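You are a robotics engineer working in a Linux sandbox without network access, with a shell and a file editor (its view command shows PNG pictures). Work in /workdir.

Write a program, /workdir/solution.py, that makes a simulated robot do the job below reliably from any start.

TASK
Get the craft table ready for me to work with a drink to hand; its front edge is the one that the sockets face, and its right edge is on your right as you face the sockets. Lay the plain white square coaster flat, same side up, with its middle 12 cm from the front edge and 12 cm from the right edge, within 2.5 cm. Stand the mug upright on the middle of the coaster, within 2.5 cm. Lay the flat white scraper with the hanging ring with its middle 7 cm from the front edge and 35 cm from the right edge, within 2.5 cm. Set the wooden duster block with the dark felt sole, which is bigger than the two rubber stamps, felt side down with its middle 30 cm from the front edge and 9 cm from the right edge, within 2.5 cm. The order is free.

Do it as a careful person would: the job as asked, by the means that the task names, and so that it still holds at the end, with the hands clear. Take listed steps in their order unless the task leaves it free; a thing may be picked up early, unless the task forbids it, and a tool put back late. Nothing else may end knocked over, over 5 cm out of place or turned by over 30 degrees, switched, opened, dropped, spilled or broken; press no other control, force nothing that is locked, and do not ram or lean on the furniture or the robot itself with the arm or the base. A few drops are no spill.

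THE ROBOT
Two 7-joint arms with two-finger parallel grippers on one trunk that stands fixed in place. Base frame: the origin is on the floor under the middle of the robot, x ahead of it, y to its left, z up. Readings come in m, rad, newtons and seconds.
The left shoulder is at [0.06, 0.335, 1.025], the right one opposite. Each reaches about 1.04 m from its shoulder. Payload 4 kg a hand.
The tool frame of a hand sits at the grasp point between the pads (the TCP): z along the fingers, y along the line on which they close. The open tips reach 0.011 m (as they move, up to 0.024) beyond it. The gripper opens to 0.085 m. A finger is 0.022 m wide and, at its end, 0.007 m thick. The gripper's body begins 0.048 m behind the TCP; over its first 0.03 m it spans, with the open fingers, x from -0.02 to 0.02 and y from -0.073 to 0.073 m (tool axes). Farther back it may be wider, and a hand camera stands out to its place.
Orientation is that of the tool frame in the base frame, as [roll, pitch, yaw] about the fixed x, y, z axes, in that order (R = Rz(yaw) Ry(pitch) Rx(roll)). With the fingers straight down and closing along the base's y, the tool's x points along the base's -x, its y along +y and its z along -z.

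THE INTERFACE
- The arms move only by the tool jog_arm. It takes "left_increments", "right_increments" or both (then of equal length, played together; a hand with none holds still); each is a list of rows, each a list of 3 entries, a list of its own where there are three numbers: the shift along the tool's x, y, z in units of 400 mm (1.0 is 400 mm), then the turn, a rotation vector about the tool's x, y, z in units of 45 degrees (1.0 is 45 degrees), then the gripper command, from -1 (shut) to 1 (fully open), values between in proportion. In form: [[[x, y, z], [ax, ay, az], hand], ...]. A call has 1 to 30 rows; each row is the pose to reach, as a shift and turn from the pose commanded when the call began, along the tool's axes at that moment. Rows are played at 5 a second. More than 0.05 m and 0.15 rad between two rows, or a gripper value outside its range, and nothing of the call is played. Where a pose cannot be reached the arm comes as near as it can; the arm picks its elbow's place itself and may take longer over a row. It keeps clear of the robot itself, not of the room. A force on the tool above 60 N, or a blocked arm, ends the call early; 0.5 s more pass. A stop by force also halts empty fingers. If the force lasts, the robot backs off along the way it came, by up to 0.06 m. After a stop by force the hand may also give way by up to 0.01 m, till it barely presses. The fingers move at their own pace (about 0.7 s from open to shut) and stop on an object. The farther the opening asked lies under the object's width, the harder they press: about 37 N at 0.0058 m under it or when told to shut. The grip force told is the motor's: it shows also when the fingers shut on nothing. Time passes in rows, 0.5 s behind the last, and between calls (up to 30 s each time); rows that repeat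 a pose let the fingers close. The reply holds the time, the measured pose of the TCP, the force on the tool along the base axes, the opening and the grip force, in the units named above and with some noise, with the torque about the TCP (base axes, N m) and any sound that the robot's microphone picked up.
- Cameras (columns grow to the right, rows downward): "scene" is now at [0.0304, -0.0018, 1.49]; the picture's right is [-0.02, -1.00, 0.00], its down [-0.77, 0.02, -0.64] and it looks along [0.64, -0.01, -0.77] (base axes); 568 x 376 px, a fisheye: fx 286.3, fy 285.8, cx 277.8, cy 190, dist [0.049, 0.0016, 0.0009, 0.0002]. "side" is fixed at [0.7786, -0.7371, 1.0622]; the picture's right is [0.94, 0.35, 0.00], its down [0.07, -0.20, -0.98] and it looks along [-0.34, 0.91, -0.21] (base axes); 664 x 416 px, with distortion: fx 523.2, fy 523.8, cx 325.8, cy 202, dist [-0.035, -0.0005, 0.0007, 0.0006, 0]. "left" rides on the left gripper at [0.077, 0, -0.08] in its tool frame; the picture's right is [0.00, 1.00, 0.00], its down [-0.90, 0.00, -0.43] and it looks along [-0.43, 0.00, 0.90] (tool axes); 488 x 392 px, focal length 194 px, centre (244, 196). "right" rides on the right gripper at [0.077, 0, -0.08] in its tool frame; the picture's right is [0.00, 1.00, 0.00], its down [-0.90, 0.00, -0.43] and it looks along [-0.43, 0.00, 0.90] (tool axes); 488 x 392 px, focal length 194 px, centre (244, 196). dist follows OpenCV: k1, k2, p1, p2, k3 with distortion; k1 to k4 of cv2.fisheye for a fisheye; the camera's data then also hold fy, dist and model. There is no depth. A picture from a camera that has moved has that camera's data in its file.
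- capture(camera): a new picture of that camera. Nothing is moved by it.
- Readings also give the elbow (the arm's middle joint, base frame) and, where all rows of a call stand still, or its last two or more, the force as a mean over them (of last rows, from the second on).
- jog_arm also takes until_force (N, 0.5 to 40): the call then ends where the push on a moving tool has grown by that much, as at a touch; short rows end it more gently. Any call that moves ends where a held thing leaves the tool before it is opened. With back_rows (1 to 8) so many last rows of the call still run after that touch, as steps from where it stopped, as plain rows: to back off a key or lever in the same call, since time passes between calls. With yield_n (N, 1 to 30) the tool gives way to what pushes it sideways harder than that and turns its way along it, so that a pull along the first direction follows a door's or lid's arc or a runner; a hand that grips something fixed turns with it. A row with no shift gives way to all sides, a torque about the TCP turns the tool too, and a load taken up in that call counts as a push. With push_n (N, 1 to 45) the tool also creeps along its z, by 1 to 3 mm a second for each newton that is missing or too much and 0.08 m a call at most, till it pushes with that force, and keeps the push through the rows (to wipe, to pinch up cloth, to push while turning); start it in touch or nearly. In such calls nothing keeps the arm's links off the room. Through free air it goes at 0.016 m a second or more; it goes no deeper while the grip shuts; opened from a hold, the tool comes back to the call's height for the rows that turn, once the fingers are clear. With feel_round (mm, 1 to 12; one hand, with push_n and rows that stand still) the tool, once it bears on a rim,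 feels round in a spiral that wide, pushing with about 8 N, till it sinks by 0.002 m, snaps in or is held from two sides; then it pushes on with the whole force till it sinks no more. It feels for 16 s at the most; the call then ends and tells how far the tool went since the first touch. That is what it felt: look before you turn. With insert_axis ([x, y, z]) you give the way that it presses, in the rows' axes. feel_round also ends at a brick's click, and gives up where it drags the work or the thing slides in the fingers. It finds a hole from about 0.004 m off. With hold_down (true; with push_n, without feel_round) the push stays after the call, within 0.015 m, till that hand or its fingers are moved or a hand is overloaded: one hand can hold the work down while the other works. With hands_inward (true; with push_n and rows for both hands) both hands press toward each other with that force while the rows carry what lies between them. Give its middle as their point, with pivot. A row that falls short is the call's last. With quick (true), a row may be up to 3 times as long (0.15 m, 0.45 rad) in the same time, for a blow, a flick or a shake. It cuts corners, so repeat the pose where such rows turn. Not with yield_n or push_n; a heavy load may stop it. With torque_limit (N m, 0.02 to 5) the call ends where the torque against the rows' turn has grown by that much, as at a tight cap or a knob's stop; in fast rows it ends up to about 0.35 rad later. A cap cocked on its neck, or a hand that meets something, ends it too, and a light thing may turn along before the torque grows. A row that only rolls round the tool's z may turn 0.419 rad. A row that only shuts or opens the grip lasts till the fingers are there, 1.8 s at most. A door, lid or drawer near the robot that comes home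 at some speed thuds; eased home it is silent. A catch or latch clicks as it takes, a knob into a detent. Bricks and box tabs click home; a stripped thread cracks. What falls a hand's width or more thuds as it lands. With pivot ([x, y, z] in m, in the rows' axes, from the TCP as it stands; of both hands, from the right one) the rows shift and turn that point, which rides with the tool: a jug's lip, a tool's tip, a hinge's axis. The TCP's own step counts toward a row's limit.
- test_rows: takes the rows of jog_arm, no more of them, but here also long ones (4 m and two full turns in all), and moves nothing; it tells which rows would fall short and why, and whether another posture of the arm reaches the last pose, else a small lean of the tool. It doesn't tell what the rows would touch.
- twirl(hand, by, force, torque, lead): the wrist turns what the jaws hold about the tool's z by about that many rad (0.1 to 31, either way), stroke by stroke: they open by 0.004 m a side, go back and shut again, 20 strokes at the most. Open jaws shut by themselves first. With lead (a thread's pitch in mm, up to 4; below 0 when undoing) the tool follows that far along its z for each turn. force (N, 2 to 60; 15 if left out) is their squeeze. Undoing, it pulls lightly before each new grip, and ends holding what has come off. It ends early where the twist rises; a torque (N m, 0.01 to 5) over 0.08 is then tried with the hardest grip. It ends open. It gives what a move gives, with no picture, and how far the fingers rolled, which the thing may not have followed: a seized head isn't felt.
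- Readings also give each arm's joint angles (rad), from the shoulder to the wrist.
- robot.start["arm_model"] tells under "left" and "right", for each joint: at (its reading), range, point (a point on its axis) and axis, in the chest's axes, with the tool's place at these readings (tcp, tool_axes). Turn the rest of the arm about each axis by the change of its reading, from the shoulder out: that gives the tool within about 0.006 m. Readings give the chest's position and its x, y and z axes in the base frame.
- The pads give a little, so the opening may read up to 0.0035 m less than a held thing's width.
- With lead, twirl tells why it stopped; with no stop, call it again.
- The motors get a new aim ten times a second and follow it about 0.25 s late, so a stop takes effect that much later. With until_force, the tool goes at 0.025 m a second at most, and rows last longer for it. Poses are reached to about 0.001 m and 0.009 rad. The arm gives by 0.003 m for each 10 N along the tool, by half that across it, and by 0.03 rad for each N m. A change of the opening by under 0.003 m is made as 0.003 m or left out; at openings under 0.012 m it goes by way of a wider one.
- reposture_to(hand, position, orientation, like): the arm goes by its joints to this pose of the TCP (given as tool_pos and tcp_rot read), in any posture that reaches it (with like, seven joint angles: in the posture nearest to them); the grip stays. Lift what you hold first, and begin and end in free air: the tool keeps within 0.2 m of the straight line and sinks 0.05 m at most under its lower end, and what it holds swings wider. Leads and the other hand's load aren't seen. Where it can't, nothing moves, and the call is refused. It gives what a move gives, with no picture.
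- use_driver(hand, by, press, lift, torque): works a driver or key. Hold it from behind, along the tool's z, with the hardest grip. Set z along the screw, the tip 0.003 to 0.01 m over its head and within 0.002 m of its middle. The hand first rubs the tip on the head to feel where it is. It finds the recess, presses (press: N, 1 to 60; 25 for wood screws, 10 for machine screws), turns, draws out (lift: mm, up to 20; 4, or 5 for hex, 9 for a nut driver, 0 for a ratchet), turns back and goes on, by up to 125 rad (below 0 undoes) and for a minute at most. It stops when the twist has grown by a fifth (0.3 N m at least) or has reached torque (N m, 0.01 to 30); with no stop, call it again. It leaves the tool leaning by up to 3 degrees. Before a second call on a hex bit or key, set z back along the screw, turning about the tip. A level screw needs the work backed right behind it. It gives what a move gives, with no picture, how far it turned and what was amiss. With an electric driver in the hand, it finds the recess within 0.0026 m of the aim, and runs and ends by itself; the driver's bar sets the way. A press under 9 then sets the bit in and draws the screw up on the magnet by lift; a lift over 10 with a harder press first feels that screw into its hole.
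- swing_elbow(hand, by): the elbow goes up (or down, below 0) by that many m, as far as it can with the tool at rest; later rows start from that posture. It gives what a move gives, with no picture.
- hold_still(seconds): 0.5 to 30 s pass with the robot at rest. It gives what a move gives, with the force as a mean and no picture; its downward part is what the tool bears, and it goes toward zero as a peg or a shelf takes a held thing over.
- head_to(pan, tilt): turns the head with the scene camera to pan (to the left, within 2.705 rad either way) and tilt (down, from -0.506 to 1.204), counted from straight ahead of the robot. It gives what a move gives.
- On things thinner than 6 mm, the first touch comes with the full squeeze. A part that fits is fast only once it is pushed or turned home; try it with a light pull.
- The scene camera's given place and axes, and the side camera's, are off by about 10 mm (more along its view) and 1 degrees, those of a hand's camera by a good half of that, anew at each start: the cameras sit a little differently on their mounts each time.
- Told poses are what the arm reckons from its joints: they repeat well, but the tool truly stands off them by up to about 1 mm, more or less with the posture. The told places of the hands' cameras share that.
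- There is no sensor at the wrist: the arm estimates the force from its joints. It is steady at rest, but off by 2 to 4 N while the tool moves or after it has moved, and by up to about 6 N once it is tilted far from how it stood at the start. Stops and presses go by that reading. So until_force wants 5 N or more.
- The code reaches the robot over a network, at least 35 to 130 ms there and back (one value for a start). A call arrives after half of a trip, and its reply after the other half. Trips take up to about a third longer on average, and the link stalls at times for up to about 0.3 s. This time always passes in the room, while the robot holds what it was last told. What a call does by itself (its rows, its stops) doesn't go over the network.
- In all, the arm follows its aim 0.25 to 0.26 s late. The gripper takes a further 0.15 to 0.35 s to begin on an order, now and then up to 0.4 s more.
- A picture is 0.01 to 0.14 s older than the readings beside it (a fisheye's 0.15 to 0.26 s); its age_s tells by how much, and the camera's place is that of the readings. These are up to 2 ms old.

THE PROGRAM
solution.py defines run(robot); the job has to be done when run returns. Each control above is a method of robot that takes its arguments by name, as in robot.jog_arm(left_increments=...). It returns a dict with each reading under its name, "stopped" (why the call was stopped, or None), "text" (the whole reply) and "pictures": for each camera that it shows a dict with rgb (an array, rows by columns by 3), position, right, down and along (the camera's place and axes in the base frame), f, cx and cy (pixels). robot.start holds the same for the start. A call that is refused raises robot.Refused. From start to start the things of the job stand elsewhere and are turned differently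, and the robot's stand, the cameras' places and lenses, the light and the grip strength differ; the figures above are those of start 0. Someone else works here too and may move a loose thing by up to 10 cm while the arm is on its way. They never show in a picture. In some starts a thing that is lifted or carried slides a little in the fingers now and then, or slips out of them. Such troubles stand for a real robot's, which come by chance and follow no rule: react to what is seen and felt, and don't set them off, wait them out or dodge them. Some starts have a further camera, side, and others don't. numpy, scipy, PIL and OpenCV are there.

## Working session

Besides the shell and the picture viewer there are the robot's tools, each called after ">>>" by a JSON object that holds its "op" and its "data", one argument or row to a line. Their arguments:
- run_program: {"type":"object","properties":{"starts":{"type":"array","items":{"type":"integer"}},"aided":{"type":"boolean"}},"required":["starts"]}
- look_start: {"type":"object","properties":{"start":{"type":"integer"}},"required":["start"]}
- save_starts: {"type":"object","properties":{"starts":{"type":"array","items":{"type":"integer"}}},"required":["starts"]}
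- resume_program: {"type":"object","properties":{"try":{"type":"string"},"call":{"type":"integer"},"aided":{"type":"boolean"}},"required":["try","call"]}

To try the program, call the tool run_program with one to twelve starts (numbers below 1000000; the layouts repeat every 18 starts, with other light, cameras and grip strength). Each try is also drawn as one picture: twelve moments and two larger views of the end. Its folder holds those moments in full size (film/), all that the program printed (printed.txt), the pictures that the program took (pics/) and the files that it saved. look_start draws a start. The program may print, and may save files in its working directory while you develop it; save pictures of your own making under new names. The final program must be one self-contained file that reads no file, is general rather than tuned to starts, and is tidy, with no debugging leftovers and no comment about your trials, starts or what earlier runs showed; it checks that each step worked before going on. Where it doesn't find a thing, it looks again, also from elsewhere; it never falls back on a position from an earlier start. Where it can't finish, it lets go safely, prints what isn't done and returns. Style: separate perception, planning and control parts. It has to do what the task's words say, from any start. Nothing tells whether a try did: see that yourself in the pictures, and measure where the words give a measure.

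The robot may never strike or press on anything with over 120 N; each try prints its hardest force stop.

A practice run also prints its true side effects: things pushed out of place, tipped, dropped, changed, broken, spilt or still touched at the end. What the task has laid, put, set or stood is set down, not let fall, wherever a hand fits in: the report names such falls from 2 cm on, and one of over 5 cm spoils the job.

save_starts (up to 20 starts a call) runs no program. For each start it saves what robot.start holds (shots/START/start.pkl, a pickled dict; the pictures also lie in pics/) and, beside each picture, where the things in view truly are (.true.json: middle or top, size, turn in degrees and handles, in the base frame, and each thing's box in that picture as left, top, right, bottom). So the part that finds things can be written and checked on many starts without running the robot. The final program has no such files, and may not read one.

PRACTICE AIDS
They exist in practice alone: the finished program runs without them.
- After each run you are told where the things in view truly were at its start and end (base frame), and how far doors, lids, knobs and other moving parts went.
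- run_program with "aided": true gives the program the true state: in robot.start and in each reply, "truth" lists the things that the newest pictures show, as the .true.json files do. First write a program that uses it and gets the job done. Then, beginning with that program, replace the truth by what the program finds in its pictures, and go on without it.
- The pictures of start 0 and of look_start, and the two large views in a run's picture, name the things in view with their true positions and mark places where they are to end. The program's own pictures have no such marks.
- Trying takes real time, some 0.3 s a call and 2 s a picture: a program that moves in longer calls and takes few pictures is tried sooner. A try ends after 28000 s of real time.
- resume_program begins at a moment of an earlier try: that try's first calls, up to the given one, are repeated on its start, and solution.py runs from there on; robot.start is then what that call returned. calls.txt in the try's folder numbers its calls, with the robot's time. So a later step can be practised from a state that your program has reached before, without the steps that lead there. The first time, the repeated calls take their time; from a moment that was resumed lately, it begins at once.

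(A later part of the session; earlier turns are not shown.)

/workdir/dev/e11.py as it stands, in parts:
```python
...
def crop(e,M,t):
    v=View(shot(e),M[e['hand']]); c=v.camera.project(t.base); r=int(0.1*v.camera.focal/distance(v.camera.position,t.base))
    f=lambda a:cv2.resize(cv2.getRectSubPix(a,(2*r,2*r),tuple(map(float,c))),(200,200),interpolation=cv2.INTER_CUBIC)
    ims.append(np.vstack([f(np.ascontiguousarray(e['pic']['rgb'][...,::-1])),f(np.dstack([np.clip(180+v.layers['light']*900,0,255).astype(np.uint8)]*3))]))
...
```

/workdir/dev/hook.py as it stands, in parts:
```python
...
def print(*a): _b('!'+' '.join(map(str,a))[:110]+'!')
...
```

>>> {"op": "run_program", "data": {
  "starts": [1017,1018,1019,1020,1021,1022,1023,1024,1025]
}}

```text
start 1017: the program ran to its end; ended at 221 s after 116 calls; force stops 0; side effects: none; picture: runs/016_start1017/film.png
truly, at the start (base frame, m): blank coaster middle [0.505, 0.443, 0.744], turned -144.0 degrees; craft table top top [0.87, 0.36, 0.74], turned -90.0 degrees; printed mug middle [0.665, 0.309, 0.787], turned -90.0 degrees; scraper middle [0.681, -0.172, 0.744], turned -93.0 degrees; felt duster block middle [0.765, -0.135, 0.756], turned -1.0 degrees; kraft gift box middle [0.76, 0.18, 0.755], turned -87.0 degrees; rubber stamp middle [0.76, 0.32, 0.754], turned -84.0 degrees; rubber stamp middle [0.765, 0.4, 0.754], turned -83.0 degrees
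truly, at the end (base frame, m): blank coaster middle [0.567, -0.28, 0.744], turned 157.0 degrees; craft table top top [0.87, 0.36, 0.74], turned -90.0 degrees; printed mug middle [0.561, -0.292, 0.795], turned -113.0 degrees; scraper middle [0.521, -0.05, 0.744], turned -93.0 degrees; felt duster block middle [0.75, -0.311, 0.756], turned 0.0 degrees; sealing wax block middle [0.75, 0.535, 0.746], turned -90.0 degrees; sealing wax block middle [0.76, 0.495, 0.746], turned -65.0 degrees; powdered gift tag middle [0.76, 0.599, 0.743], turned -85.0 degrees
truly, parts that move: embossing press crank turns from 0 (shut) to 1130 (open) degrees: 0 at the start, 0 to 0 on the way, 0 at the end; embossing press pressure knob turns from 0 (shut) to 120 (open) degrees: 0 at the start, 0 to 0 on the way, 0 at the end; sealing wax pot power switch turns from -12 (shut) to 12 (open) degrees: -12 at the start, -12 to -12 on the way, -12 at the end; embossing heat tool power switch turns from -12 (shut) to 12 (open) degrees: -12 at the start, -12 to -12 on the way, -12 at the end; embossing press bed slides from 0 (shut) to 235 (open) mm: 0 at the start, 0 to 0 on the way, 0 at the end
The coaster, the mug, the scraper and the duster are in place.

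start 1018: the program ran to its end; ended at 330 s after 183 calls; force stops 0; side effects: none; picture: runs/016_start1018/film.png
truly, at the start (base frame, m): blank coaster middle [0.579, 0.521, 0.744], turned -147.0 degrees; craft table top top [0.82, 0.46, 0.74], turned -90.0 degrees; printed mug middle [0.494, 0.211, 0.787], turned -90.0 degrees; scraper middle [0.631, -0.072, 0.744], turned -93.0 degrees; felt duster block middle [0.715, -0.035, 0.756], turned -1.0 degrees; kraft gift box middle [0.71, 0.28, 0.755], turned -87.0 degrees; rubber stamp middle [0.71, 0.42, 0.754], turned -84.0 degrees; rubber stamp middle [0.715, 0.5, 0.754], turned -83.0 degrees; open red ink pad middle [0.83, 0.38, 0.747], turned -90.0 degrees; open blue ink pad middle [0.83, 0.26, 0.747], turned -90.0 degrees; embossing folder with copper foil middle [0.715, 0.09, 0.744], turned -90.0 degrees; sealing wax block middle [0.71, 0.595, 0.746], turned -65.0 degrees; sealing wax block middle [0.7, 0.635, 0.746], turned -90.0 degrees; sealing wax pot power switch middle [0.916, 0.285, 0.762], turned to -12.0 degrees (shut -12.0, open 12.0)
truly, at the end (base frame, m): blank coaster middle [0.52, -0.18, 0.744], turned -178.0 degrees; craft table top top [0.82, 0.46, 0.74], turned -90.0 degrees; printed mug middle [0.523, -0.192, 0.795], turned -82.0 degrees; scraper middle [0.47, 0.048, 0.744], turned -96.0 degrees; felt duster block middle [0.7, -0.21, 0.756], turned 5.0 degrees; rubber stamp middle [0.715, 0.5, 0.754], turned -83.0 degrees; sealing wax block middle [0.71, 0.595, 0.746], turned -65.0 degrees; sealing wax block middle [0.7, 0.635, 0.746], turned -90.0 degrees; rubber stamp middle [0.71, 0.42, 0.754], turned -84.0 degrees; powdered gift tag middle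 [0.71, 0.699, 0.743], turned -85.0 degrees
truly, parts that move: sealing wax pot power switch turns from -12 (shut) to 12 (open) degrees: -12 at the start, -12 to -12 on the way, -12 at the end; embossing press crank turns from 0 (shut) to 1130 (open) degrees: 0 at the start, 0 to 0 on the way, 0 at the end; embossing press roller yoke slides from 0 (shut) to 4 (open) mm: -0 at the start, -0 to -0 on the way, -0 at the end; embossing press pressure roller turns from 0 (shut) to 360 (open) degrees: 0 at the start, 0 to 0 on the way, 0 at the end; embossing heat tool power switch turns from -12 (shut) to 12 (open) degrees: -12 at the start, -12 to -12 on the way, -12 at the end; embossing press bed slides from 0 (shut) to 235 (open) mm: 0 at the start, 0 to 0 on the way, 0 at the end
Looking again: stopped in row 4 (right hand): the held thing left the tool; the commanded pose is now the measured one
Looking again: stopped in row 11 (right hand): the held thing left the tool; the commanded pose is now the measured one
The coaster, the mug, the scraper and the duster are in place.

start 1019: the program ran to its end; ended at 224 s after 128 calls; force stops 0; side effects: none; picture: runs/016_start1019/film.png
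truly, at the start (base frame, m): blank coaster middle [0.579, 0.493, 0.744], turned -111.0 degrees; craft table top top [0.87, 0.41, 0.74], turned -90.0 degrees; printed mug middle [0.506, -0.036, 0.787], turned -90.0 degrees; scraper middle [0.681, -0.122, 0.744], turned -93.0 degrees; felt duster block middle [0.765, -0.085, 0.756], turned -1.0 degrees; kraft gift box middle [0.76, 0.23, 0.755], turned -87.0 degrees; rubber stamp middle [0.76, 0.37, 0.754], turned -84.0 degrees
truly, at the end (base frame, m): blank coaster middle [0.566, -0.232, 0.744], turned -120.0 degrees; craft table top top [0.87, 0.41, 0.74], turned -90.0 degrees; printed mug middle [0.577, -0.237, 0.795], turned -68.0 degrees; scraper middle [0.518, 0.0, 0.744], turned -93.0 degrees; felt duster block middle [0.751, -0.259, 0.756], turned 0.0 degrees; sealing wax block middle [0.75, 0.585, 0.746], turned -90.0 degrees; sealing wax block middle [0.76, 0.545, 0.746], turned -65.0 degrees; rubber stamp middle [0.765, 0.45, 0.754], turned -83.0 degrees; powdered gift tag middle [0.76, 0.649, 0.743], turned -85.0 degrees
truly, parts that move: embossing press crank turns from 0 (shut) to 1130 (open) degrees: 0 at the start, 0 to 0 on the way, 0 at the end; embossing press pressure knob turns from 0 (shut) to 120 (open) degrees: 0 at the start, 0 to 0 on the way, 0 at the end; embossing press pressure roller turns from 0 (shut) to 360 (open) degrees: 0 at the start, 0 to 0 on the way, 0 at the end; sealing wax pot power switch turns from -12 (shut) to 12 (open) degrees: -12 at the start, -12 to -12 on the way, -12 at the end; embossing heat tool power switch turns from -12 (shut) to 12 (open) degrees: -12 at the start, -12 to -12 on the way, -12 at the end; embossing press bed slides from 0 (shut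) to 235 (open) mm: 0 at the start, 0 to 0 on the way, 0 at the end
The coaster, the mug, the scraper and the duster are in place.

start 1020: the program ran to its end; ended at 227 s after 126 calls; force stops 0; side effects: none; picture: runs/016_start1020/film.png
truly, at the start (base frame, m): blank coaster middle [0.603, 0.236, 0.744], turned -125.0 degrees; craft table top top [0.87, 0.36, 0.74], turned -90.0 degrees; printed mug middle [0.55, -0.042, 0.787], turned -90.0 degrees; scraper middle [0.681, -0.172, 0.744], turned -93.0 degrees; felt duster block middle [0.765, -0.135, 0.756], turned -1.0 degrees; kraft gift box middle [0.76, 0.18, 0.755], turned -87.0 degrees
truly, at the end (base frame, m): blank coaster middle [0.569, -0.279, 0.744], turned -125.0 degrees; craft table top top [0.87, 0.36, 0.74], turned -90.0 degrees; printed mug middle [0.569, -0.291, 0.795], turned -91.0 degrees; scraper middle [0.518, -0.051, 0.744], turned -94.0 degrees; felt duster block middle [0.752, -0.31, 0.756], turned -1.0 degrees; sealing wax block middle [0.75, 0.535, 0.746], turned -90.0 degrees; sealing wax block middle [0.76, 0.495, 0.746], turned -65.0 degrees; powdered gift tag middle [0.76, 0.599, 0.743], turned -85.0 degrees
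truly, parts that move: embossing press crank turns from 0 (shut) to 1130 (open) degrees: 0 at the start, 0 to 0 on the way, 0 at the end; embossing press pressure knob turns from 0 (shut) to 120 (open) degrees: 0 at the start, 0 to 0 on the way, 0 at the end; embossing press roller yoke slides from 0 (shut) to 4 (open) mm: -0 at the start, -0 to -0 on the way, -0 at the end; embossing press pressure roller turns from 0 (shut) to 360 (open) degrees: 0 at the start, 0 to 0 on the way, 0 at the end; sealing wax pot power switch turns from -12 (shut) to 12 (open) degrees: -12 at the start, -12 to -12 on the way, -12 at the end; embossing heat tool power switch turns from -12 (shut) to 12 (open) degrees: -12 at the start, -12 to -12 on the way, -12 at the end; embossing press bed slides from 0 (shut) to 235 (open) mm: 0 at the start, 0 to 0 on the way, 0 at the end
The coaster, the mug, the scraper and the duster are in place.

start 1021: the program ran to its end; ended at 221 s after 130 calls; force stops 0; side effects: none; picture: runs/016_start1021/film.png
truly, at the start (base frame, m): blank coaster middle [0.603, 0.286, 0.744], turned 106.0 degrees; craft table top top [0.92, 0.36, 0.74], turned -90.0 degrees; printed mug middle [0.627, 0.094, 0.787], turned -90.0 degrees; scraper middle [0.731, -0.172, 0.744], turned -93.0 degrees; felt duster block middle [0.815, -0.135, 0.756], turned -1.0 degrees; kraft gift box middle [0.81, 0.18, 0.755], turned -87.0 degrees; rubber stamp middle [0.81, 0.32, 0.754], turned -84.0 degrees; embossing folder with copper foil middle [0.815, -0.01, 0.744], turned -90.0 degrees; rubber stamp middle [0.815, 0.4, 0.754], turned -83.0 degrees
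truly, at the end (base frame, m): blank coaster middle [0.618, -0.28, 0.744], turned 91.0 degrees; craft table top top [0.92, 0.36, 0.74], turned -90.0 degrees; printed mug middle [0.617, -0.29, 0.795], turned -90.0 degrees; scraper middle [0.57, -0.051, 0.744], turned -93.0 degrees; felt duster block middle [0.801, -0.309, 0.756], turned 0.0 degrees
truly, parts that move: embossing press crank turns from 0 (shut) to 1130 (open) degrees: 0 at the start, 0 to 0 on the way, 0 at the end; embossing press pressure roller turns from 0 (shut) to 360 (open) degrees: 0 at the start, 0 to 0 on the way, 0 at the end; sealing wax pot power switch turns from -12 (shut) to 12 (open) degrees: -12 at the start, -12 to -12 on the way, -12 at the end; embossing heat tool power switch turns from -12 (shut) to 12 (open) degrees: -12 at the start, -12 to -12 on the way, -12 at the end; embossing press bed slides from 0 (shut) to 235 (open) mm: 0 at the start, 0 to 0 on the way, 0 at the end
The coaster, the mug, the scraper and the duster are in place.

start 1022: the program ran to its end; ended at 269 s after 155 calls; force stops 0; side effects: none; picture: runs/016_start1022/film.png
truly, at the start (base frame, m): blank coaster middle [0.656, 0.405, 0.744], turned 113.0 degrees; craft table top top [0.92, 0.41, 0.74], turned -90.0 degrees; printed mug middle [0.64, 0.227, 0.787], turned -90.0 degrees; scraper middle [0.731, -0.122, 0.744], turned -93.0 degrees; felt duster block middle [0.815, -0.085, 0.756], turned -1.0 degrees; kraft gift box middle [0.81, 0.23, 0.755], turned -87.0 degrees; rubber stamp middle [0.81, 0.37, 0.754], turned -84.0 degrees
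truly, at the end (base frame, m): blank coaster middle [0.617, -0.232, 0.744], turned 95.0 degrees; craft table top top [0.92, 0.41, 0.74], turned -90.0 degrees; printed mug middle [0.611, -0.243, 0.795], turned -111.0 degrees; scraper middle [0.57, -0.001, 0.744], turned -94.0 degrees; felt duster block middle [0.801, -0.26, 0.756], turned 1.0 degrees
truly, parts that move: embossing press crank turns from 0 (shut) to 1130 (open) degrees: 0 at the start, 0 to 0 on the way, 0 at the end; embossing press pressure knob turns from 0 (shut) to 120 (open) degrees: 0 at the start, 0 to 0 on the way, 0 at the end; embossing press pressure roller turns from 0 (shut) to 360 (open) degrees: 0 at the start, 0 to 0 on the way, 0 at the end; sealing wax pot power switch turns from -12 (shut) to 12 (open) degrees: -12 at the start, -12 to -12 on the way, -12 at the end; embossing heat tool power switch turns from -12 (shut) to 12 (open) degrees: -12 at the start, -12 to -12 on the way, -12 at the end; embossing press bed slides from 0 (shut) to 235 (open) mm: 0 at the start, 0 to 0 on the way, 0 at the end
Looking again: stopped in row 1 (right hand): the held thing left the tool; the commanded pose is now the measured one
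The coaster, the mug, the scraper and the duster are in place.

start 1023: the program ran to its end; ended at 223 s after 128 calls; force stops 0; side effects: none; picture: runs/016_start1023/film.png
truly, at the start (base frame, m): blank coaster middle [0.589, 0.472, 0.744], turned 47.0 degrees; craft table top top [0.92, 0.36, 0.74], turned -90.0 degrees; printed mug middle [0.582, -0.095, 0.787], turned -90.0 degrees; scraper middle [0.731, -0.172, 0.744], turned -93.0 degrees; felt duster block middle [0.815, -0.135, 0.756], turned -1.0 degrees; rubber stamp middle [0.81, 0.32, 0.754], turned -84.0 degrees; kraft gift box middle [0.81, 0.18, 0.755], turned -87.0 degrees; rubber stamp middle [0.815, 0.4, 0.754], turned -83.0 degrees; sealing wax block middle [0.81, 0.495, 0.746], turned -65.0 degrees
truly, at the end (base frame, m): blank coaster middle [0.622, -0.279, 0.744], turned 8.0 degrees; craft table top top [0.92, 0.36, 0.74], turned -90.0 degrees; printed mug middle [0.621, -0.292, 0.795], turned -93.0 degrees; scraper middle [0.57, -0.051, 0.744], turned -94.0 degrees; felt duster block middle [0.8, -0.312, 0.756], turned 0.0 degrees
truly, parts that move: embossing press crank turns from 0 (shut) to 1130 (open) degrees: 0 at the start, 0 to 0 on the way, 0 at the end; embossing press pressure knob turns from 0 (shut) to 120 (open) degrees: 0 at the start, 0 to 0 on the way, 0 at the end; embossing press roller yoke slides from 0 (shut) to 4 (open) mm: -0 at the start, -0 to -0 on the way, -0 at the end; embossing press pressure roller turns from 0 (shut) to 360 (open) degrees: 0 at the start, 0 to 0 on the way, 0 at the end; sealing wax pot power switch turns from -12 (shut) to 12 (open) degrees: -12 at the start, -12 to -12 on the way, -12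 at the end; embossing heat tool power switch turns from -12 (shut) to 12 (open) degrees: -12 at the start, -12 to -12 on the way, -12 at the end; embossing press bed slides from 0 (shut) to 235 (open) mm: 0 at the start, 0 to 0 on the way, 0 at the end
The coaster, the mug, the scraper and the duster are in place.

start 1024: the program ran to its end; ended at 224 s after 129 calls; force stops 0; side effects: none; picture: runs/016_start1024/film.png
truly, at the start (base frame, m): blank coaster middle [0.478, 0.494, 0.744], turned 33.0 degrees; craft table top top [0.82, 0.41, 0.74], turned -90.0 degrees; printed mug middle [0.531, 0.136, 0.787], turned -90.0 degrees; scraper middle [0.631, -0.122, 0.744], turned -93.0 degrees; felt duster block middle [0.715, -0.085, 0.756], turned -1.0 degrees; kraft gift box middle [0.71, 0.23, 0.755], turned -87.0 degrees; rubber stamp middle [0.71, 0.37, 0.754], turned -84.0 degrees; rubber stamp middle [0.715, 0.45, 0.754], turned -83.0 degrees; embossing folder with copper foil middle [0.715, 0.04, 0.744], turned -90.0 degrees; embossing press crank middle [0.878, -0.085, 0.863], turned to 0.0 degrees (shut 0.0, open 1130.0)
truly, at the end (base frame, m): blank coaster middle [0.519, -0.233, 0.744], turned 14.0 degrees; craft table top top [0.82, 0.41, 0.74], turned -90.0 degrees; printed mug middle [0.519, -0.246, 0.795], turned -86.0 degrees; scraper middle [0.471, 0.0, 0.744], turned -93.0 degrees; felt duster block middle [0.702, -0.261, 0.756], turned 0.0 degrees; sealing wax block middle [0.7, 0.585, 0.746], turned -90.0 degrees; sealing wax block middle [0.71, 0.545, 0.746], turned -65.0 degrees; rubber stamp middle [0.715, 0.45, 0.754], turned -83.0 degrees; powdered gift tag middle [0.71, 0.649, 0.743], turned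 -85.0 degrees; rubber stamp middle [0.71, 0.37, 0.754], turned -84.0 degrees
truly, parts that move: embossing press crank turns from 0 (shut) to 1130 (open) degrees: 0 at the start, 0 to 0 on the way, 0 at the end; embossing press pressure knob turns from 0 (shut) to 120 (open) degrees: 0 at the start, 0 to 0 on the way, 0 at the end; embossing press roller yoke slides from 0 (shut) to 4 (open) mm: -0 at the start, -0 to -0 on the way, -0 at the end; embossing press pressure roller turns from 0 (shut) to 360 (open) degrees: 0 at the start, 0 to 0 on the way, 0 at the end; sealing wax pot power switch turns from -12 (shut) to 12 (open) degrees: -12 at the start, -12 to -12 on the way, -12 at the end; embossing heat tool power switch turns from -12 (shut) to 12 (open) degrees: -12 at the start, -12 to -12 on the way, -12 at the end; embossing press bed slides from 0 (shut) to 235 (open) mm: 0 at the start, 0 to 0 on the way, 0 at the end
The coaster, the mug, the scraper and the duster are in place.

start 1025: the program ran to its end; ended at 251 s after 135 calls; force stops 0; side effects: none; picture: runs/016_start1025/film.png
truly, at the start (base frame, m): blank coaster middle [0.706, 0.446, 0.744], turned 17.0 degrees; craft table top top [1.02, 0.51, 0.74], turned -90.0 degrees; printed mug middle [0.734, 0.097, 0.787], turned -90.0 degrees; scraper middle [0.831, -0.022, 0.744], turned -93.0 degrees; felt duster block middle [0.915, 0.015, 0.756], turned -1.0 degrees
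truly, at the end (base frame, m): blank coaster middle [0.72, -0.127, 0.744], turned 69.0 degrees; craft table top top [1.02, 0.51, 0.74], turned -90.0 degrees; printed mug middle [0.729, -0.135, 0.795], turned -84.0 degrees; scraper middle [0.671, 0.099, 0.744], turned -93.0 degrees; felt duster block middle [0.899, -0.161, 0.756], turned -1.0 degrees
truly, parts that move: embossing press crank turns from 0 (shut) to 1130 (open) degrees: 0 at the start, 0 to 0 on the way, 0 at the end; embossing press pressure knob turns from 0 (shut) to 120 (open) degrees: 0 at the start, 0 to 0 on the way, 0 at the end; embossing press roller yoke slides from 0 (shut) to 4 (open) mm: -0 at the start, -0 to -0 on the way, -0 at the end; embossing press pressure roller turns from 0 (shut) to 360 (open) degrees: 0 at the start, 0 to 0 on the way, 0 at the end; embossing press bed slides from 0 (shut) to 235 (open) mm: 0 at the start, 0 to 0 on the way, 0 at the end; sealing wax pot power switch turns from -12 (shut) to 12 (open) degrees: -12 at the start, -12 to -12 on the way, -12 at the end; embossing heat tool power switch turns from -12 (shut) to 12 (open) degrees: -12 at the start, -12 to -12 on the way, -12 at the end
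Looking again: the left arm fell short
The coaster, the mug, the scraper and the duster are in place.
```

```bash
cd /workdir; python3 - <<'E'
import numpy as np
D={1017:((.87,.36),(.567,-.28),(.561,-.292),(.521,-.05),(.75,-.311)),
1018:((.82,.46),(.52,-.18),(.523,-.192),(.47,.048),(.7,-.21)),
1019:((.87,.41),(.566,-.232),(.577,-.237),(.518,0),(.751,-.259)),
1020:((.87,.36),(.569,-.279),(.569,-.291),(.518,-.051),(.752,-.31)),
1021:((.92,.36),(.618,-.28),(.617,-.29),(.57,-.051),(.801,-.309)),
1022:((.92,.41),(.617,-.232),(.611,-.243),(.57,-.001),(.801,-.26)),
1023:((.92,.36),(.622,-.279),(.621,-.292),(.57,-.051),(.8,-.312)),
1024:((.82,.41),(.519,-.233),(.519,-.246),(.471,0),(.702,-.261)),
1025:((1.02,.51),(.72,-.127),(.729,-.135),(.671,.099),(.899,-.161))}
for s,(t,c,m,sc,d) in D.items():
    k=np.array(t)-(.42,.76)
    n=lambda a,b:round(1000*np.linalg.norm(np.array(a)-b),1)
    print(s,'coaster',n(c,k+(.12,.12)),'mug',n(m,np.array(c)),'scraper',n(sc,k+(.07,.35)),'duster',n(d,k+(.3,.09)))
E
for s in 016_start1018 016_start1022 016_start1025 015_start1010 015_start1014; do echo == $s; ls runs/$s; cat runs/$s/printed.txt; grep -n -i -E "left the tool|thud|fell short|sound" runs/$s/calls.txt | cut -c1-300; done; head -c 1500 runs/016_start1018/calls.txt
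```

```text
1017 coaster 3.0 mug 13.4 scraper 1.0 duster 1.0
1018 coaster 0.0 mug 12.4 scraper 2.0 duster 0.0
1019 coaster 4.5 mug 12.1 scraper 2.0 duster 1.4
1020 coaster 1.4 mug 12.0 scraper 2.2 duster 2.0
1021 coaster 2.0 mug 10.0 scraper 1.0 duster 1.4
1022 coaster 3.6 mug 12.5 scraper 1.0 duster 1.0
1023 coaster 2.2 mug 13.0 scraper 1.0 duster 2.0
1024 coaster 3.2 mug 13.0 scraper 1.0 duster 2.2
1025 coaster 3.0 mug 12.0 scraper 1.4 duster 1.4
== 016_start1018
calls.txt
film
film.png
pics
printed.txt
solution.py
Looking again: stopped in row 4 (right hand): the held thing left the tool; the commanded pose is now the measured one
Looking again: stopped in row 11 (right hand): the held thing left the tool; the commanded pose is now the measured one
The coaster, the mug, the scraper and the duster are in place.
== 016_start1022
calls.txt
film
film.png
pics
printed.txt
solution.py
Looking again: stopped in row 1 (right hand): the held thing left the tool; the commanded pose is now the measured one
The coaster, the mug, the scraper and the duster are in place.
== 016_start1025
calls.txt
film
film.png
pics
printed.txt
solution.py
Looking again: the left arm fell short
The coaster, the mug, the scraper and the duster are in place.
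== 015_start1010
calls.txt
film
film.png
pics
printed.txt
solution.py
Looking again: stopped in row 11 (right hand): the held thing left the tool; the commanded pose is now the measured one
The coaster, the mug, the scraper and the duster are in place.
== 015_start1014
calls.txt
film
film.png
pics
printed.txt
solution.py
Looking again: stopped in row 17 (right hand): the held thing left the tool; the commanded pose is now the measured one
The coaster, the mug, the scraper and the duster are in place.
1 5.3 s reposture_to
2 14.5 s reposture_to
3 14.6 s capture
4 16.7 s jog_arm
5 16.8 s capture
6 19.6 s jog_arm
7 19.7 s capture
8 24.6 s jog_arm
9 27.7 s jog_arm
10 27.8 s capture
11 30.9 s jog_arm
12 31.0 s capture
13 41.4 s jog_arm
14 41.5 s test_rows
15 46.3 s jog_arm
16 46.4 s capture
17 48.5 s jog_arm
18 48.6 s capture
19 49.9 s jog_arm
20 53.2 s jog_arm
21 53.3 s capture
22 55.5 s jog_arm
23 57.2 s jog_arm
24 58.2 s jog_arm
25 60.0 s jog_arm
26 62.2 s jog_arm
27 62.3 s capture
28 66.2 s jog_arm
29 70.8 s jog_arm
30 70.9 s capture
31 73.4 s jog_arm
32 73.5 s capture
33 76.3 s jog_arm
34 76.5 s capture
35 79.7 s jog_arm
36 79.8 s capture
37 83.7 s jog_arm
38 83.8 s test_rows
39 88.6 s jog_arm
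40 88.8 s capture
41 90.8 s jog_arm
42 91.0 s capture
43 92.3 s jog_arm
44 95.5 s jog_arm
45 95.6 s capture
46 97.8 s jog_arm
47 99.2 s jog_arm
48 102.5 s jog_arm
49 103.5 s jog_arm
50 105.3 s jog_arm
51 107.1 s jog_arm
52 107.2 s capture
53 111.0 s jog_arm
54 115.7 s jog_arm
55 115.8 s capture
56 118.2 s jog_arm
57 118.3 s capture
58 120.8 s jog_arm
59 120.9 s capture
60 124.0 s jog_arm
61 124.0 s capture
62 128.2 s jog_arm
63 128.3 s test_rows
64 132.6 s jog_arm
65 132.7 s capture
66 134.7 s jog_arm
67 134.8 s capture
68 136.1 s jog_arm
69 139.4 s jog_arm
70 139.5 s capture
71 141.7 s jog_arm
72 142.9 s jog_arm
73 145.5 s jog_arm
74 147.7 s jog_arm
75 149.3 s jog_arm
76 150.9 s jog_arm
77 152.7 s jog_arm
78 152.8 s capture
79 158.1 s jog_arm
80 158.2 s test_rows
81 161.4 s jog_arm
```

View /workdir/runs/016_start1018/film.png

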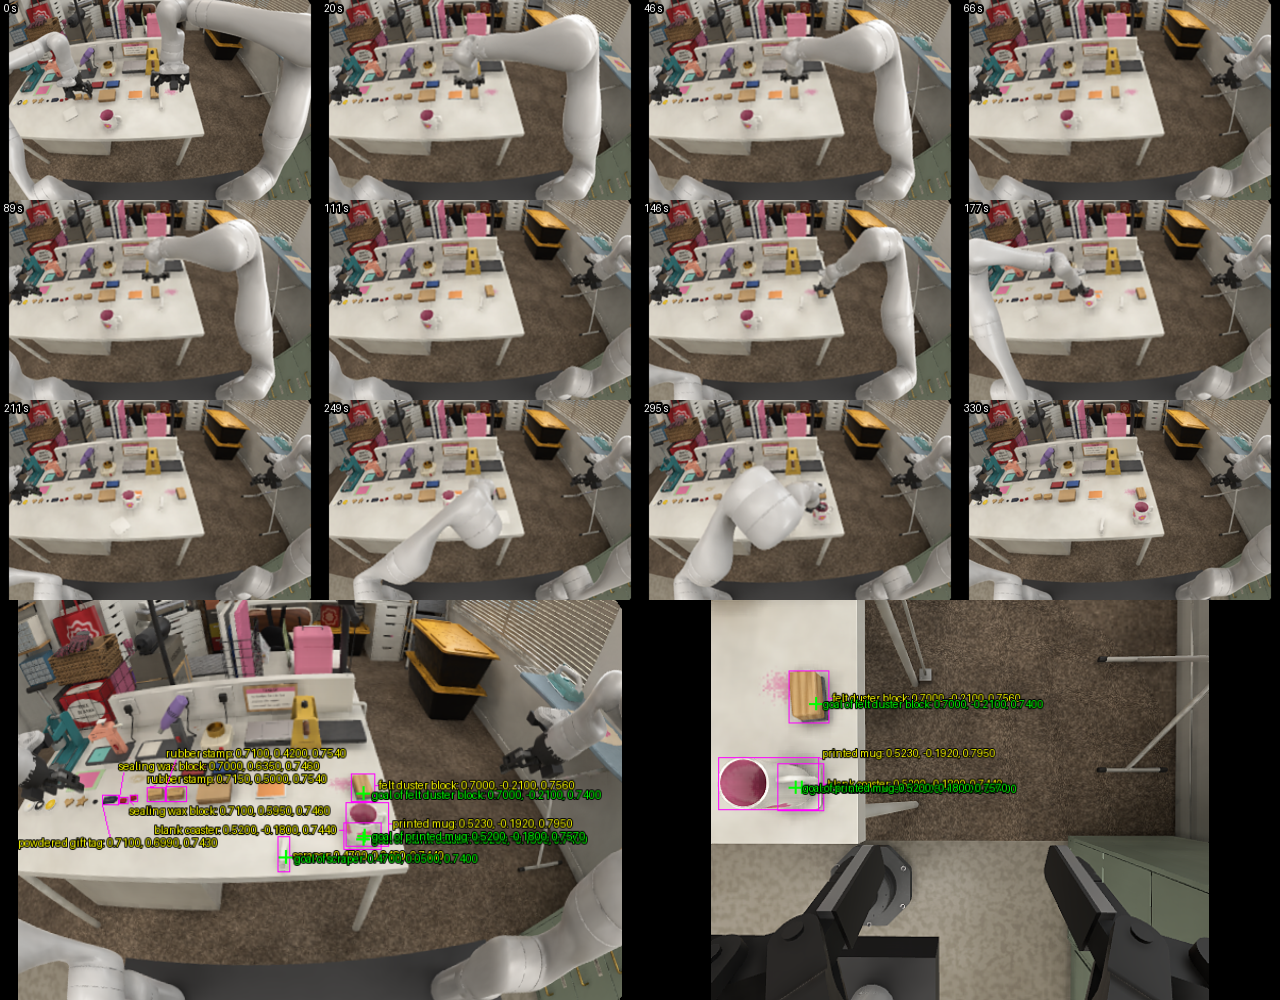

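View /workdir/runs/016_start1022/film.png

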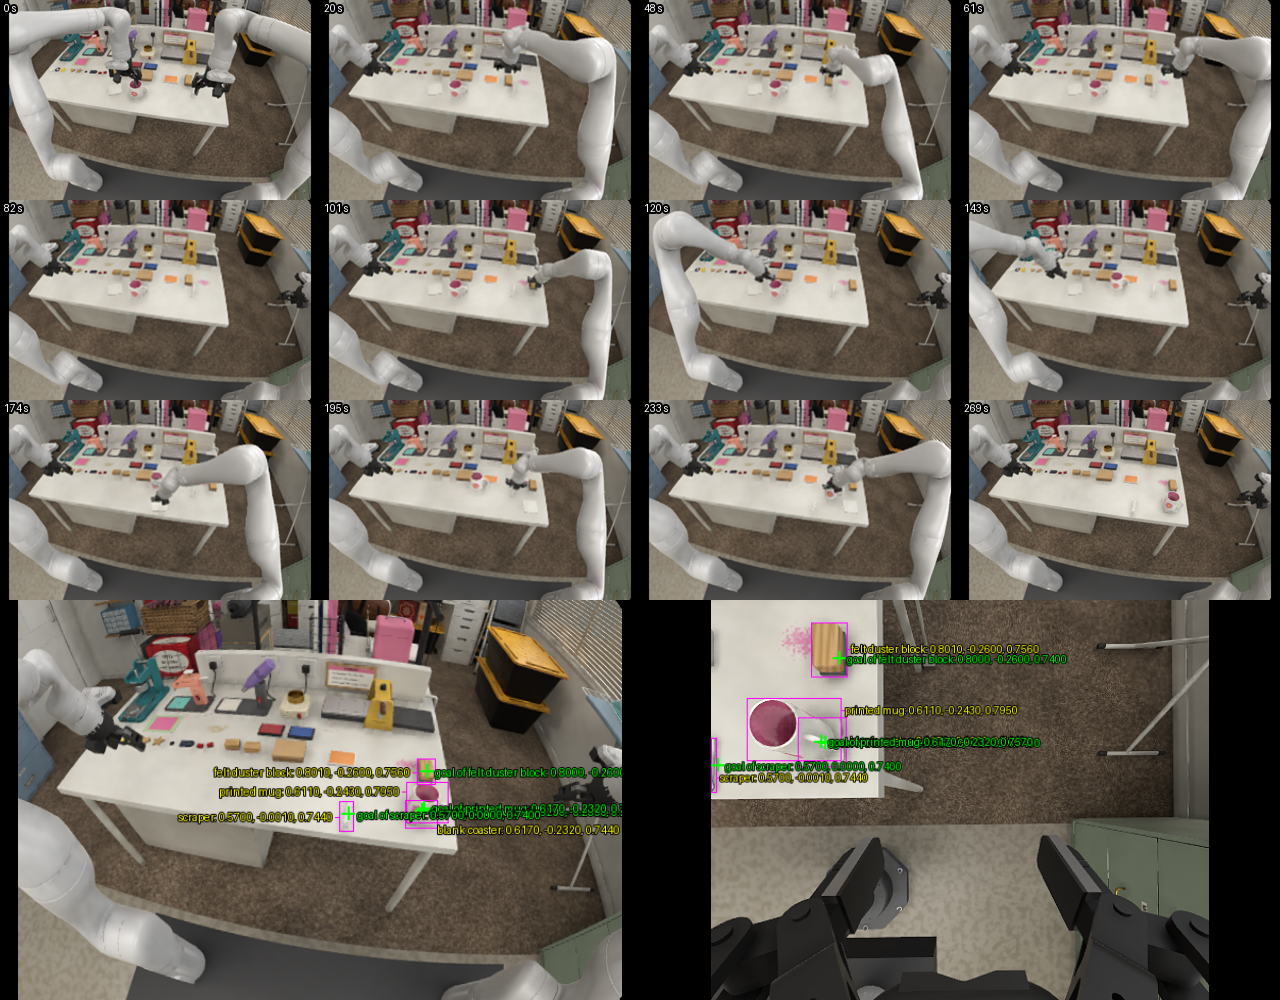

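View /workdir/runs/016_start1025/film.png

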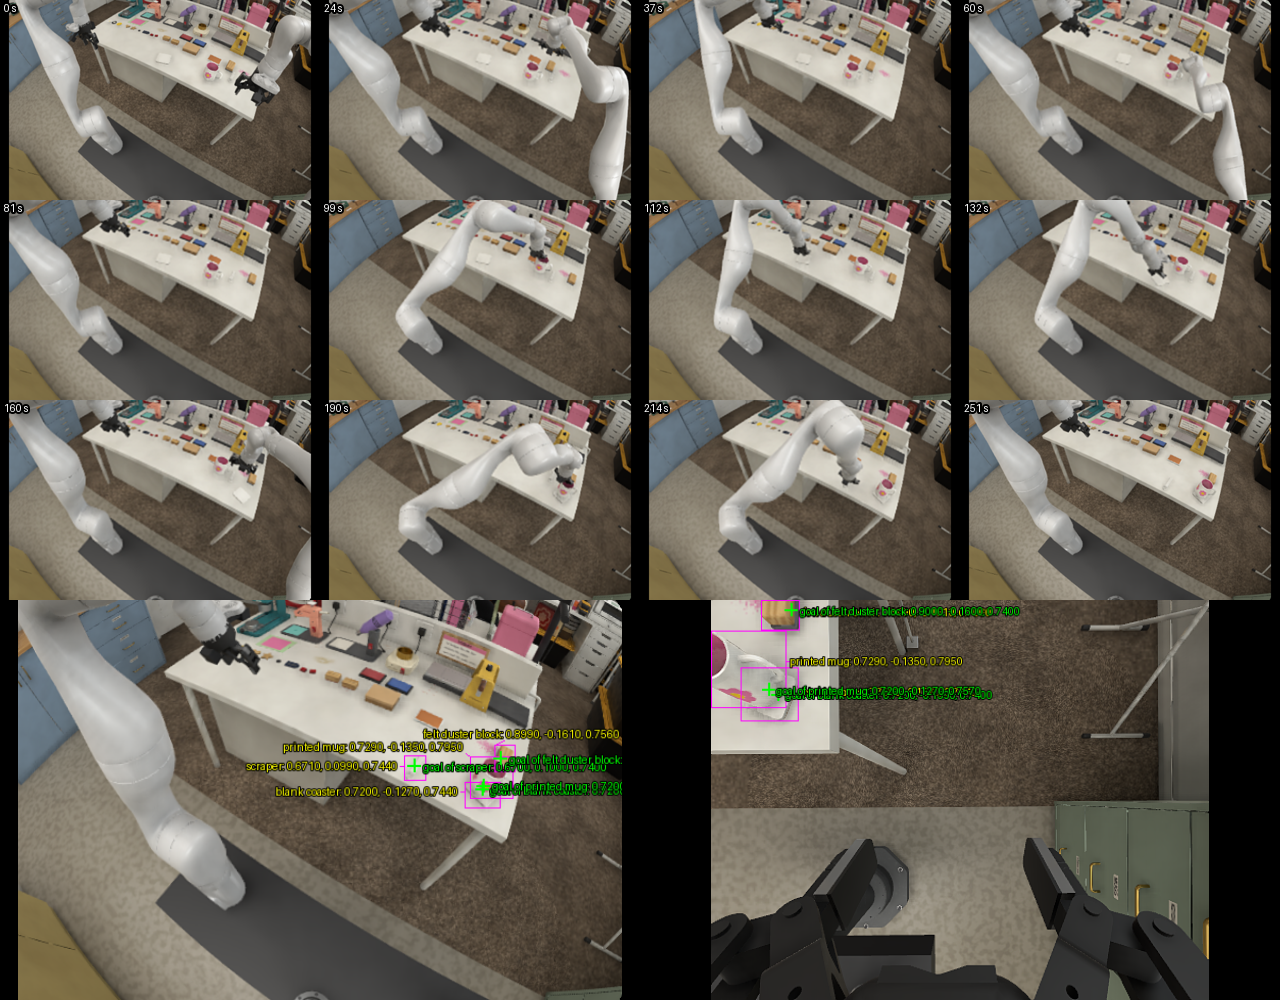

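```bash
cd /workdir; cat parts/4_job.py
```

```text
# ======================================================================================
# The job
# ======================================================================================

FIRST_LOOKS = ((0.52, -0.22, 1.06), (0.60, -0.40, 1.10), (0.42, -0.10, 1.15), (0.45, -0.50, 1.15))
USUAL_TABLE_HEIGHT = 0.75
MOST_ATTEMPTS = 14
MOST_MOVES = 30


class Job:
    """Looks, moves one thing at a time and looks again, until a fresh survey shows all in place."""

    def __init__(self, robot):
        self.troubles = (Setback, robot.Refused, ValueError)    # the last from a fit to a useless picture
        self.arms = {hand: Arm(robot, hand) for hand in HANDS}
        self.mounts = {}
        self.table = None
        self.scene = None
        self.waiting = None     # the kind for which the last move was to clear a way
        self.moves_left = MOST_MOVES

    def work(self):
        """Returns whether a last survey showed the job done."""
        for attempt in range(MOST_ATTEMPTS):
            try:
                self.survey(attempt)
                if not undone(self.scene) or not self.moves_left:
                    return not undone(self.scene)
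                self.arrange()
            except self.troubles as trouble:
                print(f"Looking again: {trouble}")
                self.withdraw()
        return False

    def finish(self):
        self.withdraw()
        for hand in HANDS:
            with contextlib.suppress(*self.troubles):
                self.rest(hand)

    def withdraw(self):
        height = (self.table.height if self.table else USUAL_TABLE_HEIGHT) + TRAVEL_HEIGHT
        for arm in self.arms.values():
            with contextlib.suppress(*self.troubles):
                arm.withdraw(height)

    def rest(self, hand):
        """Take a hand out of the other's way."""
        arm = self.arms[hand]
        if distance(arm.pose.position, RESTING[hand].position) > 0.02:
            self.travel(arm, RESTING[hand], FULL_OPENING)

    def travel(self, arm, pose, opening):
        arm.opening = opening
        if np.linalg.norm(arm.pose.turn_to(pose)) > 2.4:
            arm.reposture(pose)
        else:
            arm.move([pose])

    def take_arm(self, hand):
        """The arm of this hand, once the other one is out of its way."""
        self.rest("left" if hand == "right" else "right")
        return self.arms[hand]

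    def view(self, shot):
        return View(shot, self.mounts[shot.hand])

    def shots_from(self, table, stations):
        """A picture from above each station, or from as near to it as an arm gets."""
        viewpoints = filter(None, (viewpoint(table, station) for station in stations))
        shots = []
        for hand, pose in sorted(viewpoints, key=lambda entry: (entry[0] == "left", entry[1].position[1])):
            arm = self.take_arm(hand)
            with contextlib.suppress(OutOfReach):
                self.travel(arm, pose, FULL_OPENING)
            shots.append(arm.shot())
        return shots

    def views_from(self, stations):
        return [self.view(shot) for shot in self.shots_from(self.table, stations)]

    def get_bearings(self, attempt):
        """Find the table and where the cameras truly sit; returns the views that were taken for it."""
        arm = self.take_arm("right")
        position = np.array(FIRST_LOOKS[attempt % len(FIRST_LOOKS)])
        self.travel(arm, Pose(position, tool_axes(0.0, CAMERA_LEAN)), FULL_OPENING)
        first = arm.shot()
        rough = spot_table(View(first, np.zeros(6)), USUAL_TABLE_HEIGHT)
        if rough is None:
            raise Setback("the table's corner is not in sight")
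        shots = self.shots_from(rough, overview_stations(attempt))
        self.table, self.mounts = calibrate(shots, rough)
        return [self.view(shot) for shot in [first, *shots]]

    def survey(self, attempt):
        """Find all things afresh: near their last places, failing that all over the table, then from elsewhere."""
        known = self.scene.things if self.scene else {}
        views = []
        if len(known) == len(JOB):
            views = self.views_from(close_stations(self.table, known.values()))
            things = recognise(views, self.table, known)
            if len(things) == len(JOB):
                self.scene = self.scene.having(*things)
                return
        views += self.views_from(overview_stations(attempt)) if self.table else self.get_bearings(attempt)
        things = recognise(views, self.table, known)
        if len(things) < len(JOB):
            views += self.views_from(overview_stations(attempt + 1) + (-0.05, 0.12))
            things = recognise(views, self.table, known)
        self.scene = Scene(self.table, Clutter(views, self.table, things), {}).having(*things)

    def arrange(self):
        while undone(self.scene) and self.moves_left:
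            self.moves_left -= 1
            self.make(self.choose_move())

    def choose_move(self):
        served, moves = next_moves(self.scene, self.waiting)
        for move in moves[:20]:
            if self.take_arm(move.grip.hand).can_reach(move.poses(self.table)):
                self.waiting = None if move.start.kind is served else served
                return move
        raise Setback("no way is open for the " + " or the ".join(kind.name for kind in undone(self.scene)))

    def sight(self, arm, kind):
        """Look at a thing from where the hand is, and note its place."""
        thing = track(self.view(arm.shot()), self.scene, kind)
        if thing is None:
            raise Setback(f"the {kind.name} is not where it was")
        self.scene = self.scene.having(thing)
        return self.scene.things[kind]

    def close_in(self, arm, move):
        """Bring the fingers just above the thing, by eye; returns it, or None if it has left the planned place."""
        grip, planned = move.grip, move.start
        self.travel(arm, grip.hover(planned, self.table), HOLDS[planned.kind].opening)
        last = None
        for _ in range(5):
            thing = self.sight(arm, planned.kind)
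            if distance(thing.xy, planned.xy) > 0.012 or abs(wrapped(thing.yaw - planned.yaw)) > 0.3:
                break
            arm.move([grip.ready(thing)])
            if last and distance(thing.xy, last.xy) < 0.003:
                return thing
            last = thing
        arm.withdraw(self.table.height + TRAVEL_HEIGHT)
        return None

    def come_down(self, arm, thing, pose):
        """Lower the fingers to their pose on the thing, and see that it is still there."""
        if thing.kind in (COASTER, SCRAPER):
            arm.touch_down(pose.height - 0.002)
        else:
            arm.lower(pose.height)
        if arm.pose.height > pose.height + 0.007:
            raise Setback(f"the fingers met something on their way down to the {thing.kind.name}")
        if thing.kind is SCRAPER:
            arm.move([arm.pose.shifted(0.004 * UP)])
        if not still_there(self.view(arm.shot()), self.scene, thing.kind):
            raise Setback(f"the {thing.kind.name} is not at the fingers")

    def carry(self, arm, move, offset):
        """Pick a thing up, carry it low along its path and set it down."""
        grip, kind = move.grip, move.start.kind
        arm.shut_on(HOLDS[kind])
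        for stretch in move.stretches(7 if kind is MUG else len(move.path)):
            arm.move([grip.pose(thing).shifted(offset) for thing in stretch], CARRY_PACE)
            arm.check_grip()
            if kind is MUG:
                offset = offset - sag(self.view(arm.shot()), stretch[-1])
        if kind is MUG:
            arm.move([grip.pose(move.path[-1]).shifted(offset)], CARRY_PACE)
        arm.touch_down(grip.pose(move.end).shifted(offset).height)
        arm.release()

    def make(self, move):
        """Do one move and see where it has left the thing."""
        grip, arm = move.grip, self.arms[move.grip.hand]
        thing = self.close_in(arm, move)
        if thing is None:
            return
        move = move.starting_from(thing)
        self.come_down(arm, thing, grip.pose(thing))
        offset = arm.pose.position - grip.pose(thing).position
        if thing.kind is COASTER:
            arm.slide([grip.pose(each).shifted(offset) for each in move.path[1:]])
        else:
            self.carry(arm, move, offset)
        self.scene = self.scene.having(move.end)
        arm.move([arm.pose.at(grip.ready(move.end).height)], CARRY_PACE)
        self.travel(arm, grip.hover(move.end, self.table), FULL_OPENING)
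        self.sight(arm, thing.kind)


def run(robot):
    job = Job(robot)
    try:
        done = job.work()
    finally:
        job.finish()
    if done:
        print("The coaster, the mug, the scraper and the duster are in place.")
    elif missing := undone(job.scene):
        print("Not done: " + ", ".join(f"the {kind.name} is not in its place" for kind in missing) + ".")
    else:
        print("Not done: the last look to confirm the places failed.")
```

```bash
cd /workdir; md5sum solution.py runs/01[56]_*/solution.py | awk '{print $1}' | sort | uniq -c; grep -n -E "truth|open\(|imwrite|imread|pickle|\.save" solution.py; python3 -m py_compile solution.py && echo compiles
python3 - <<'E'
from PIL import Image
a=Image.open('/workdir/runs/015_start1010/film.png').crop((0,0,1280,600));b=Image.open('/workdir/runs/015_start1014/film.png').crop((0,0,1280,600))
c=Image.new('RGB',(1280,1210),'white');c.paste(a,(0,0));c.paste(b,(0,610));c.save('/workdir/dev/slips_1010_1014.png')
E
```

```text
     19 546e7a195a95354951d1ac3af5c010cb
compiles
```

View /workdir/dev/slips_1010_1014.png

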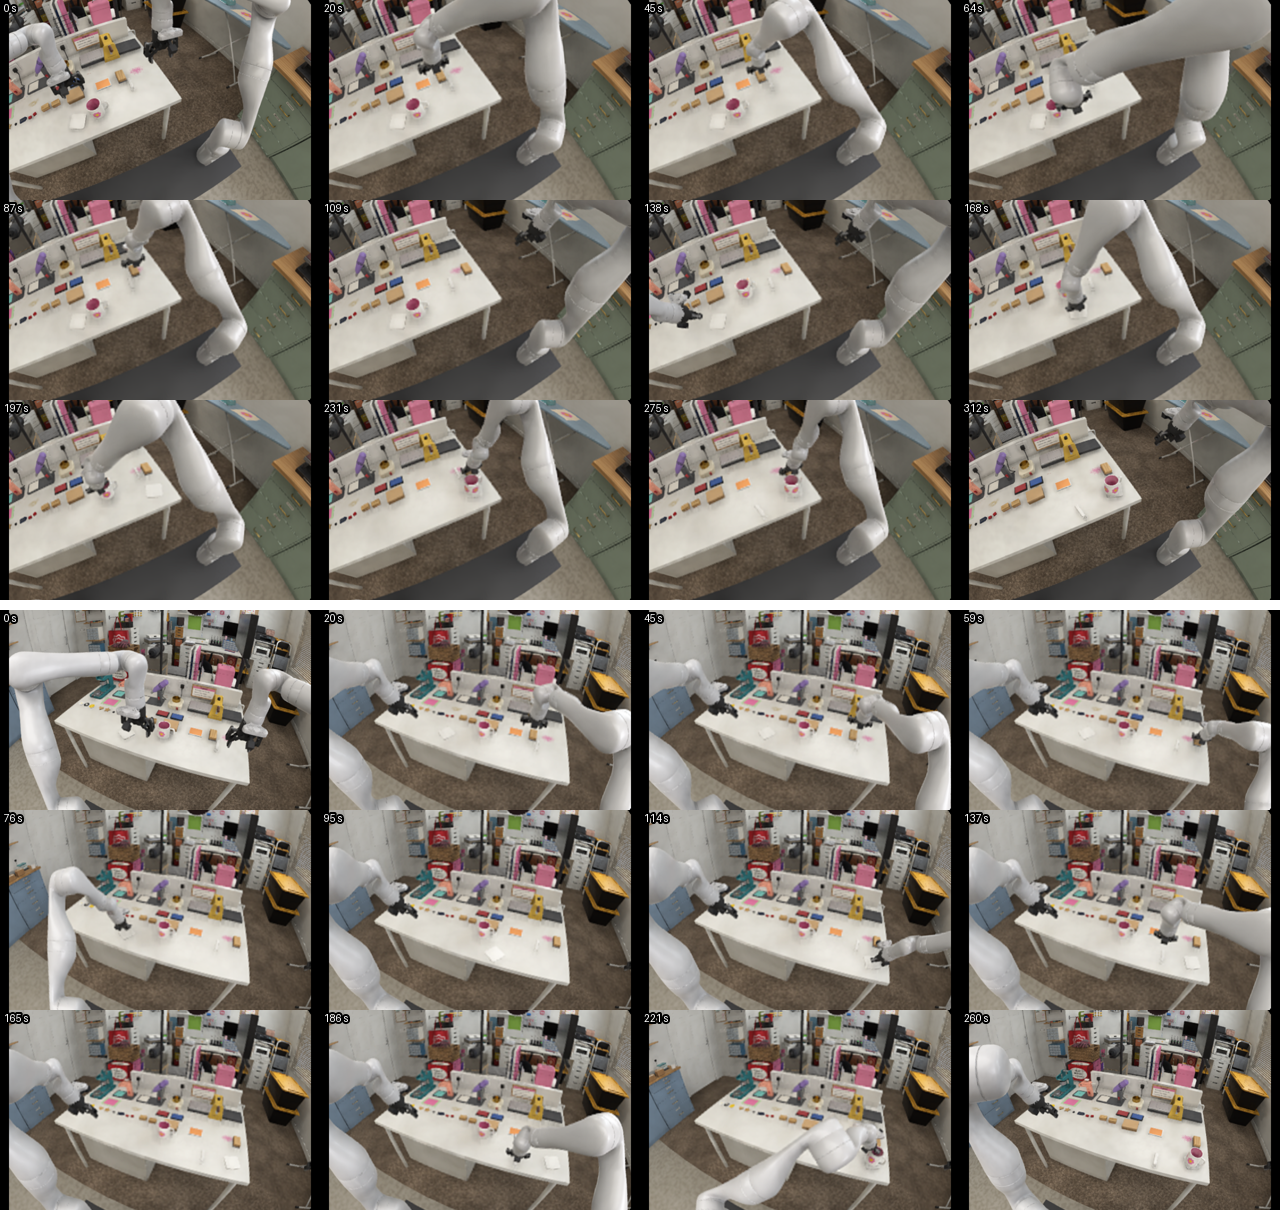

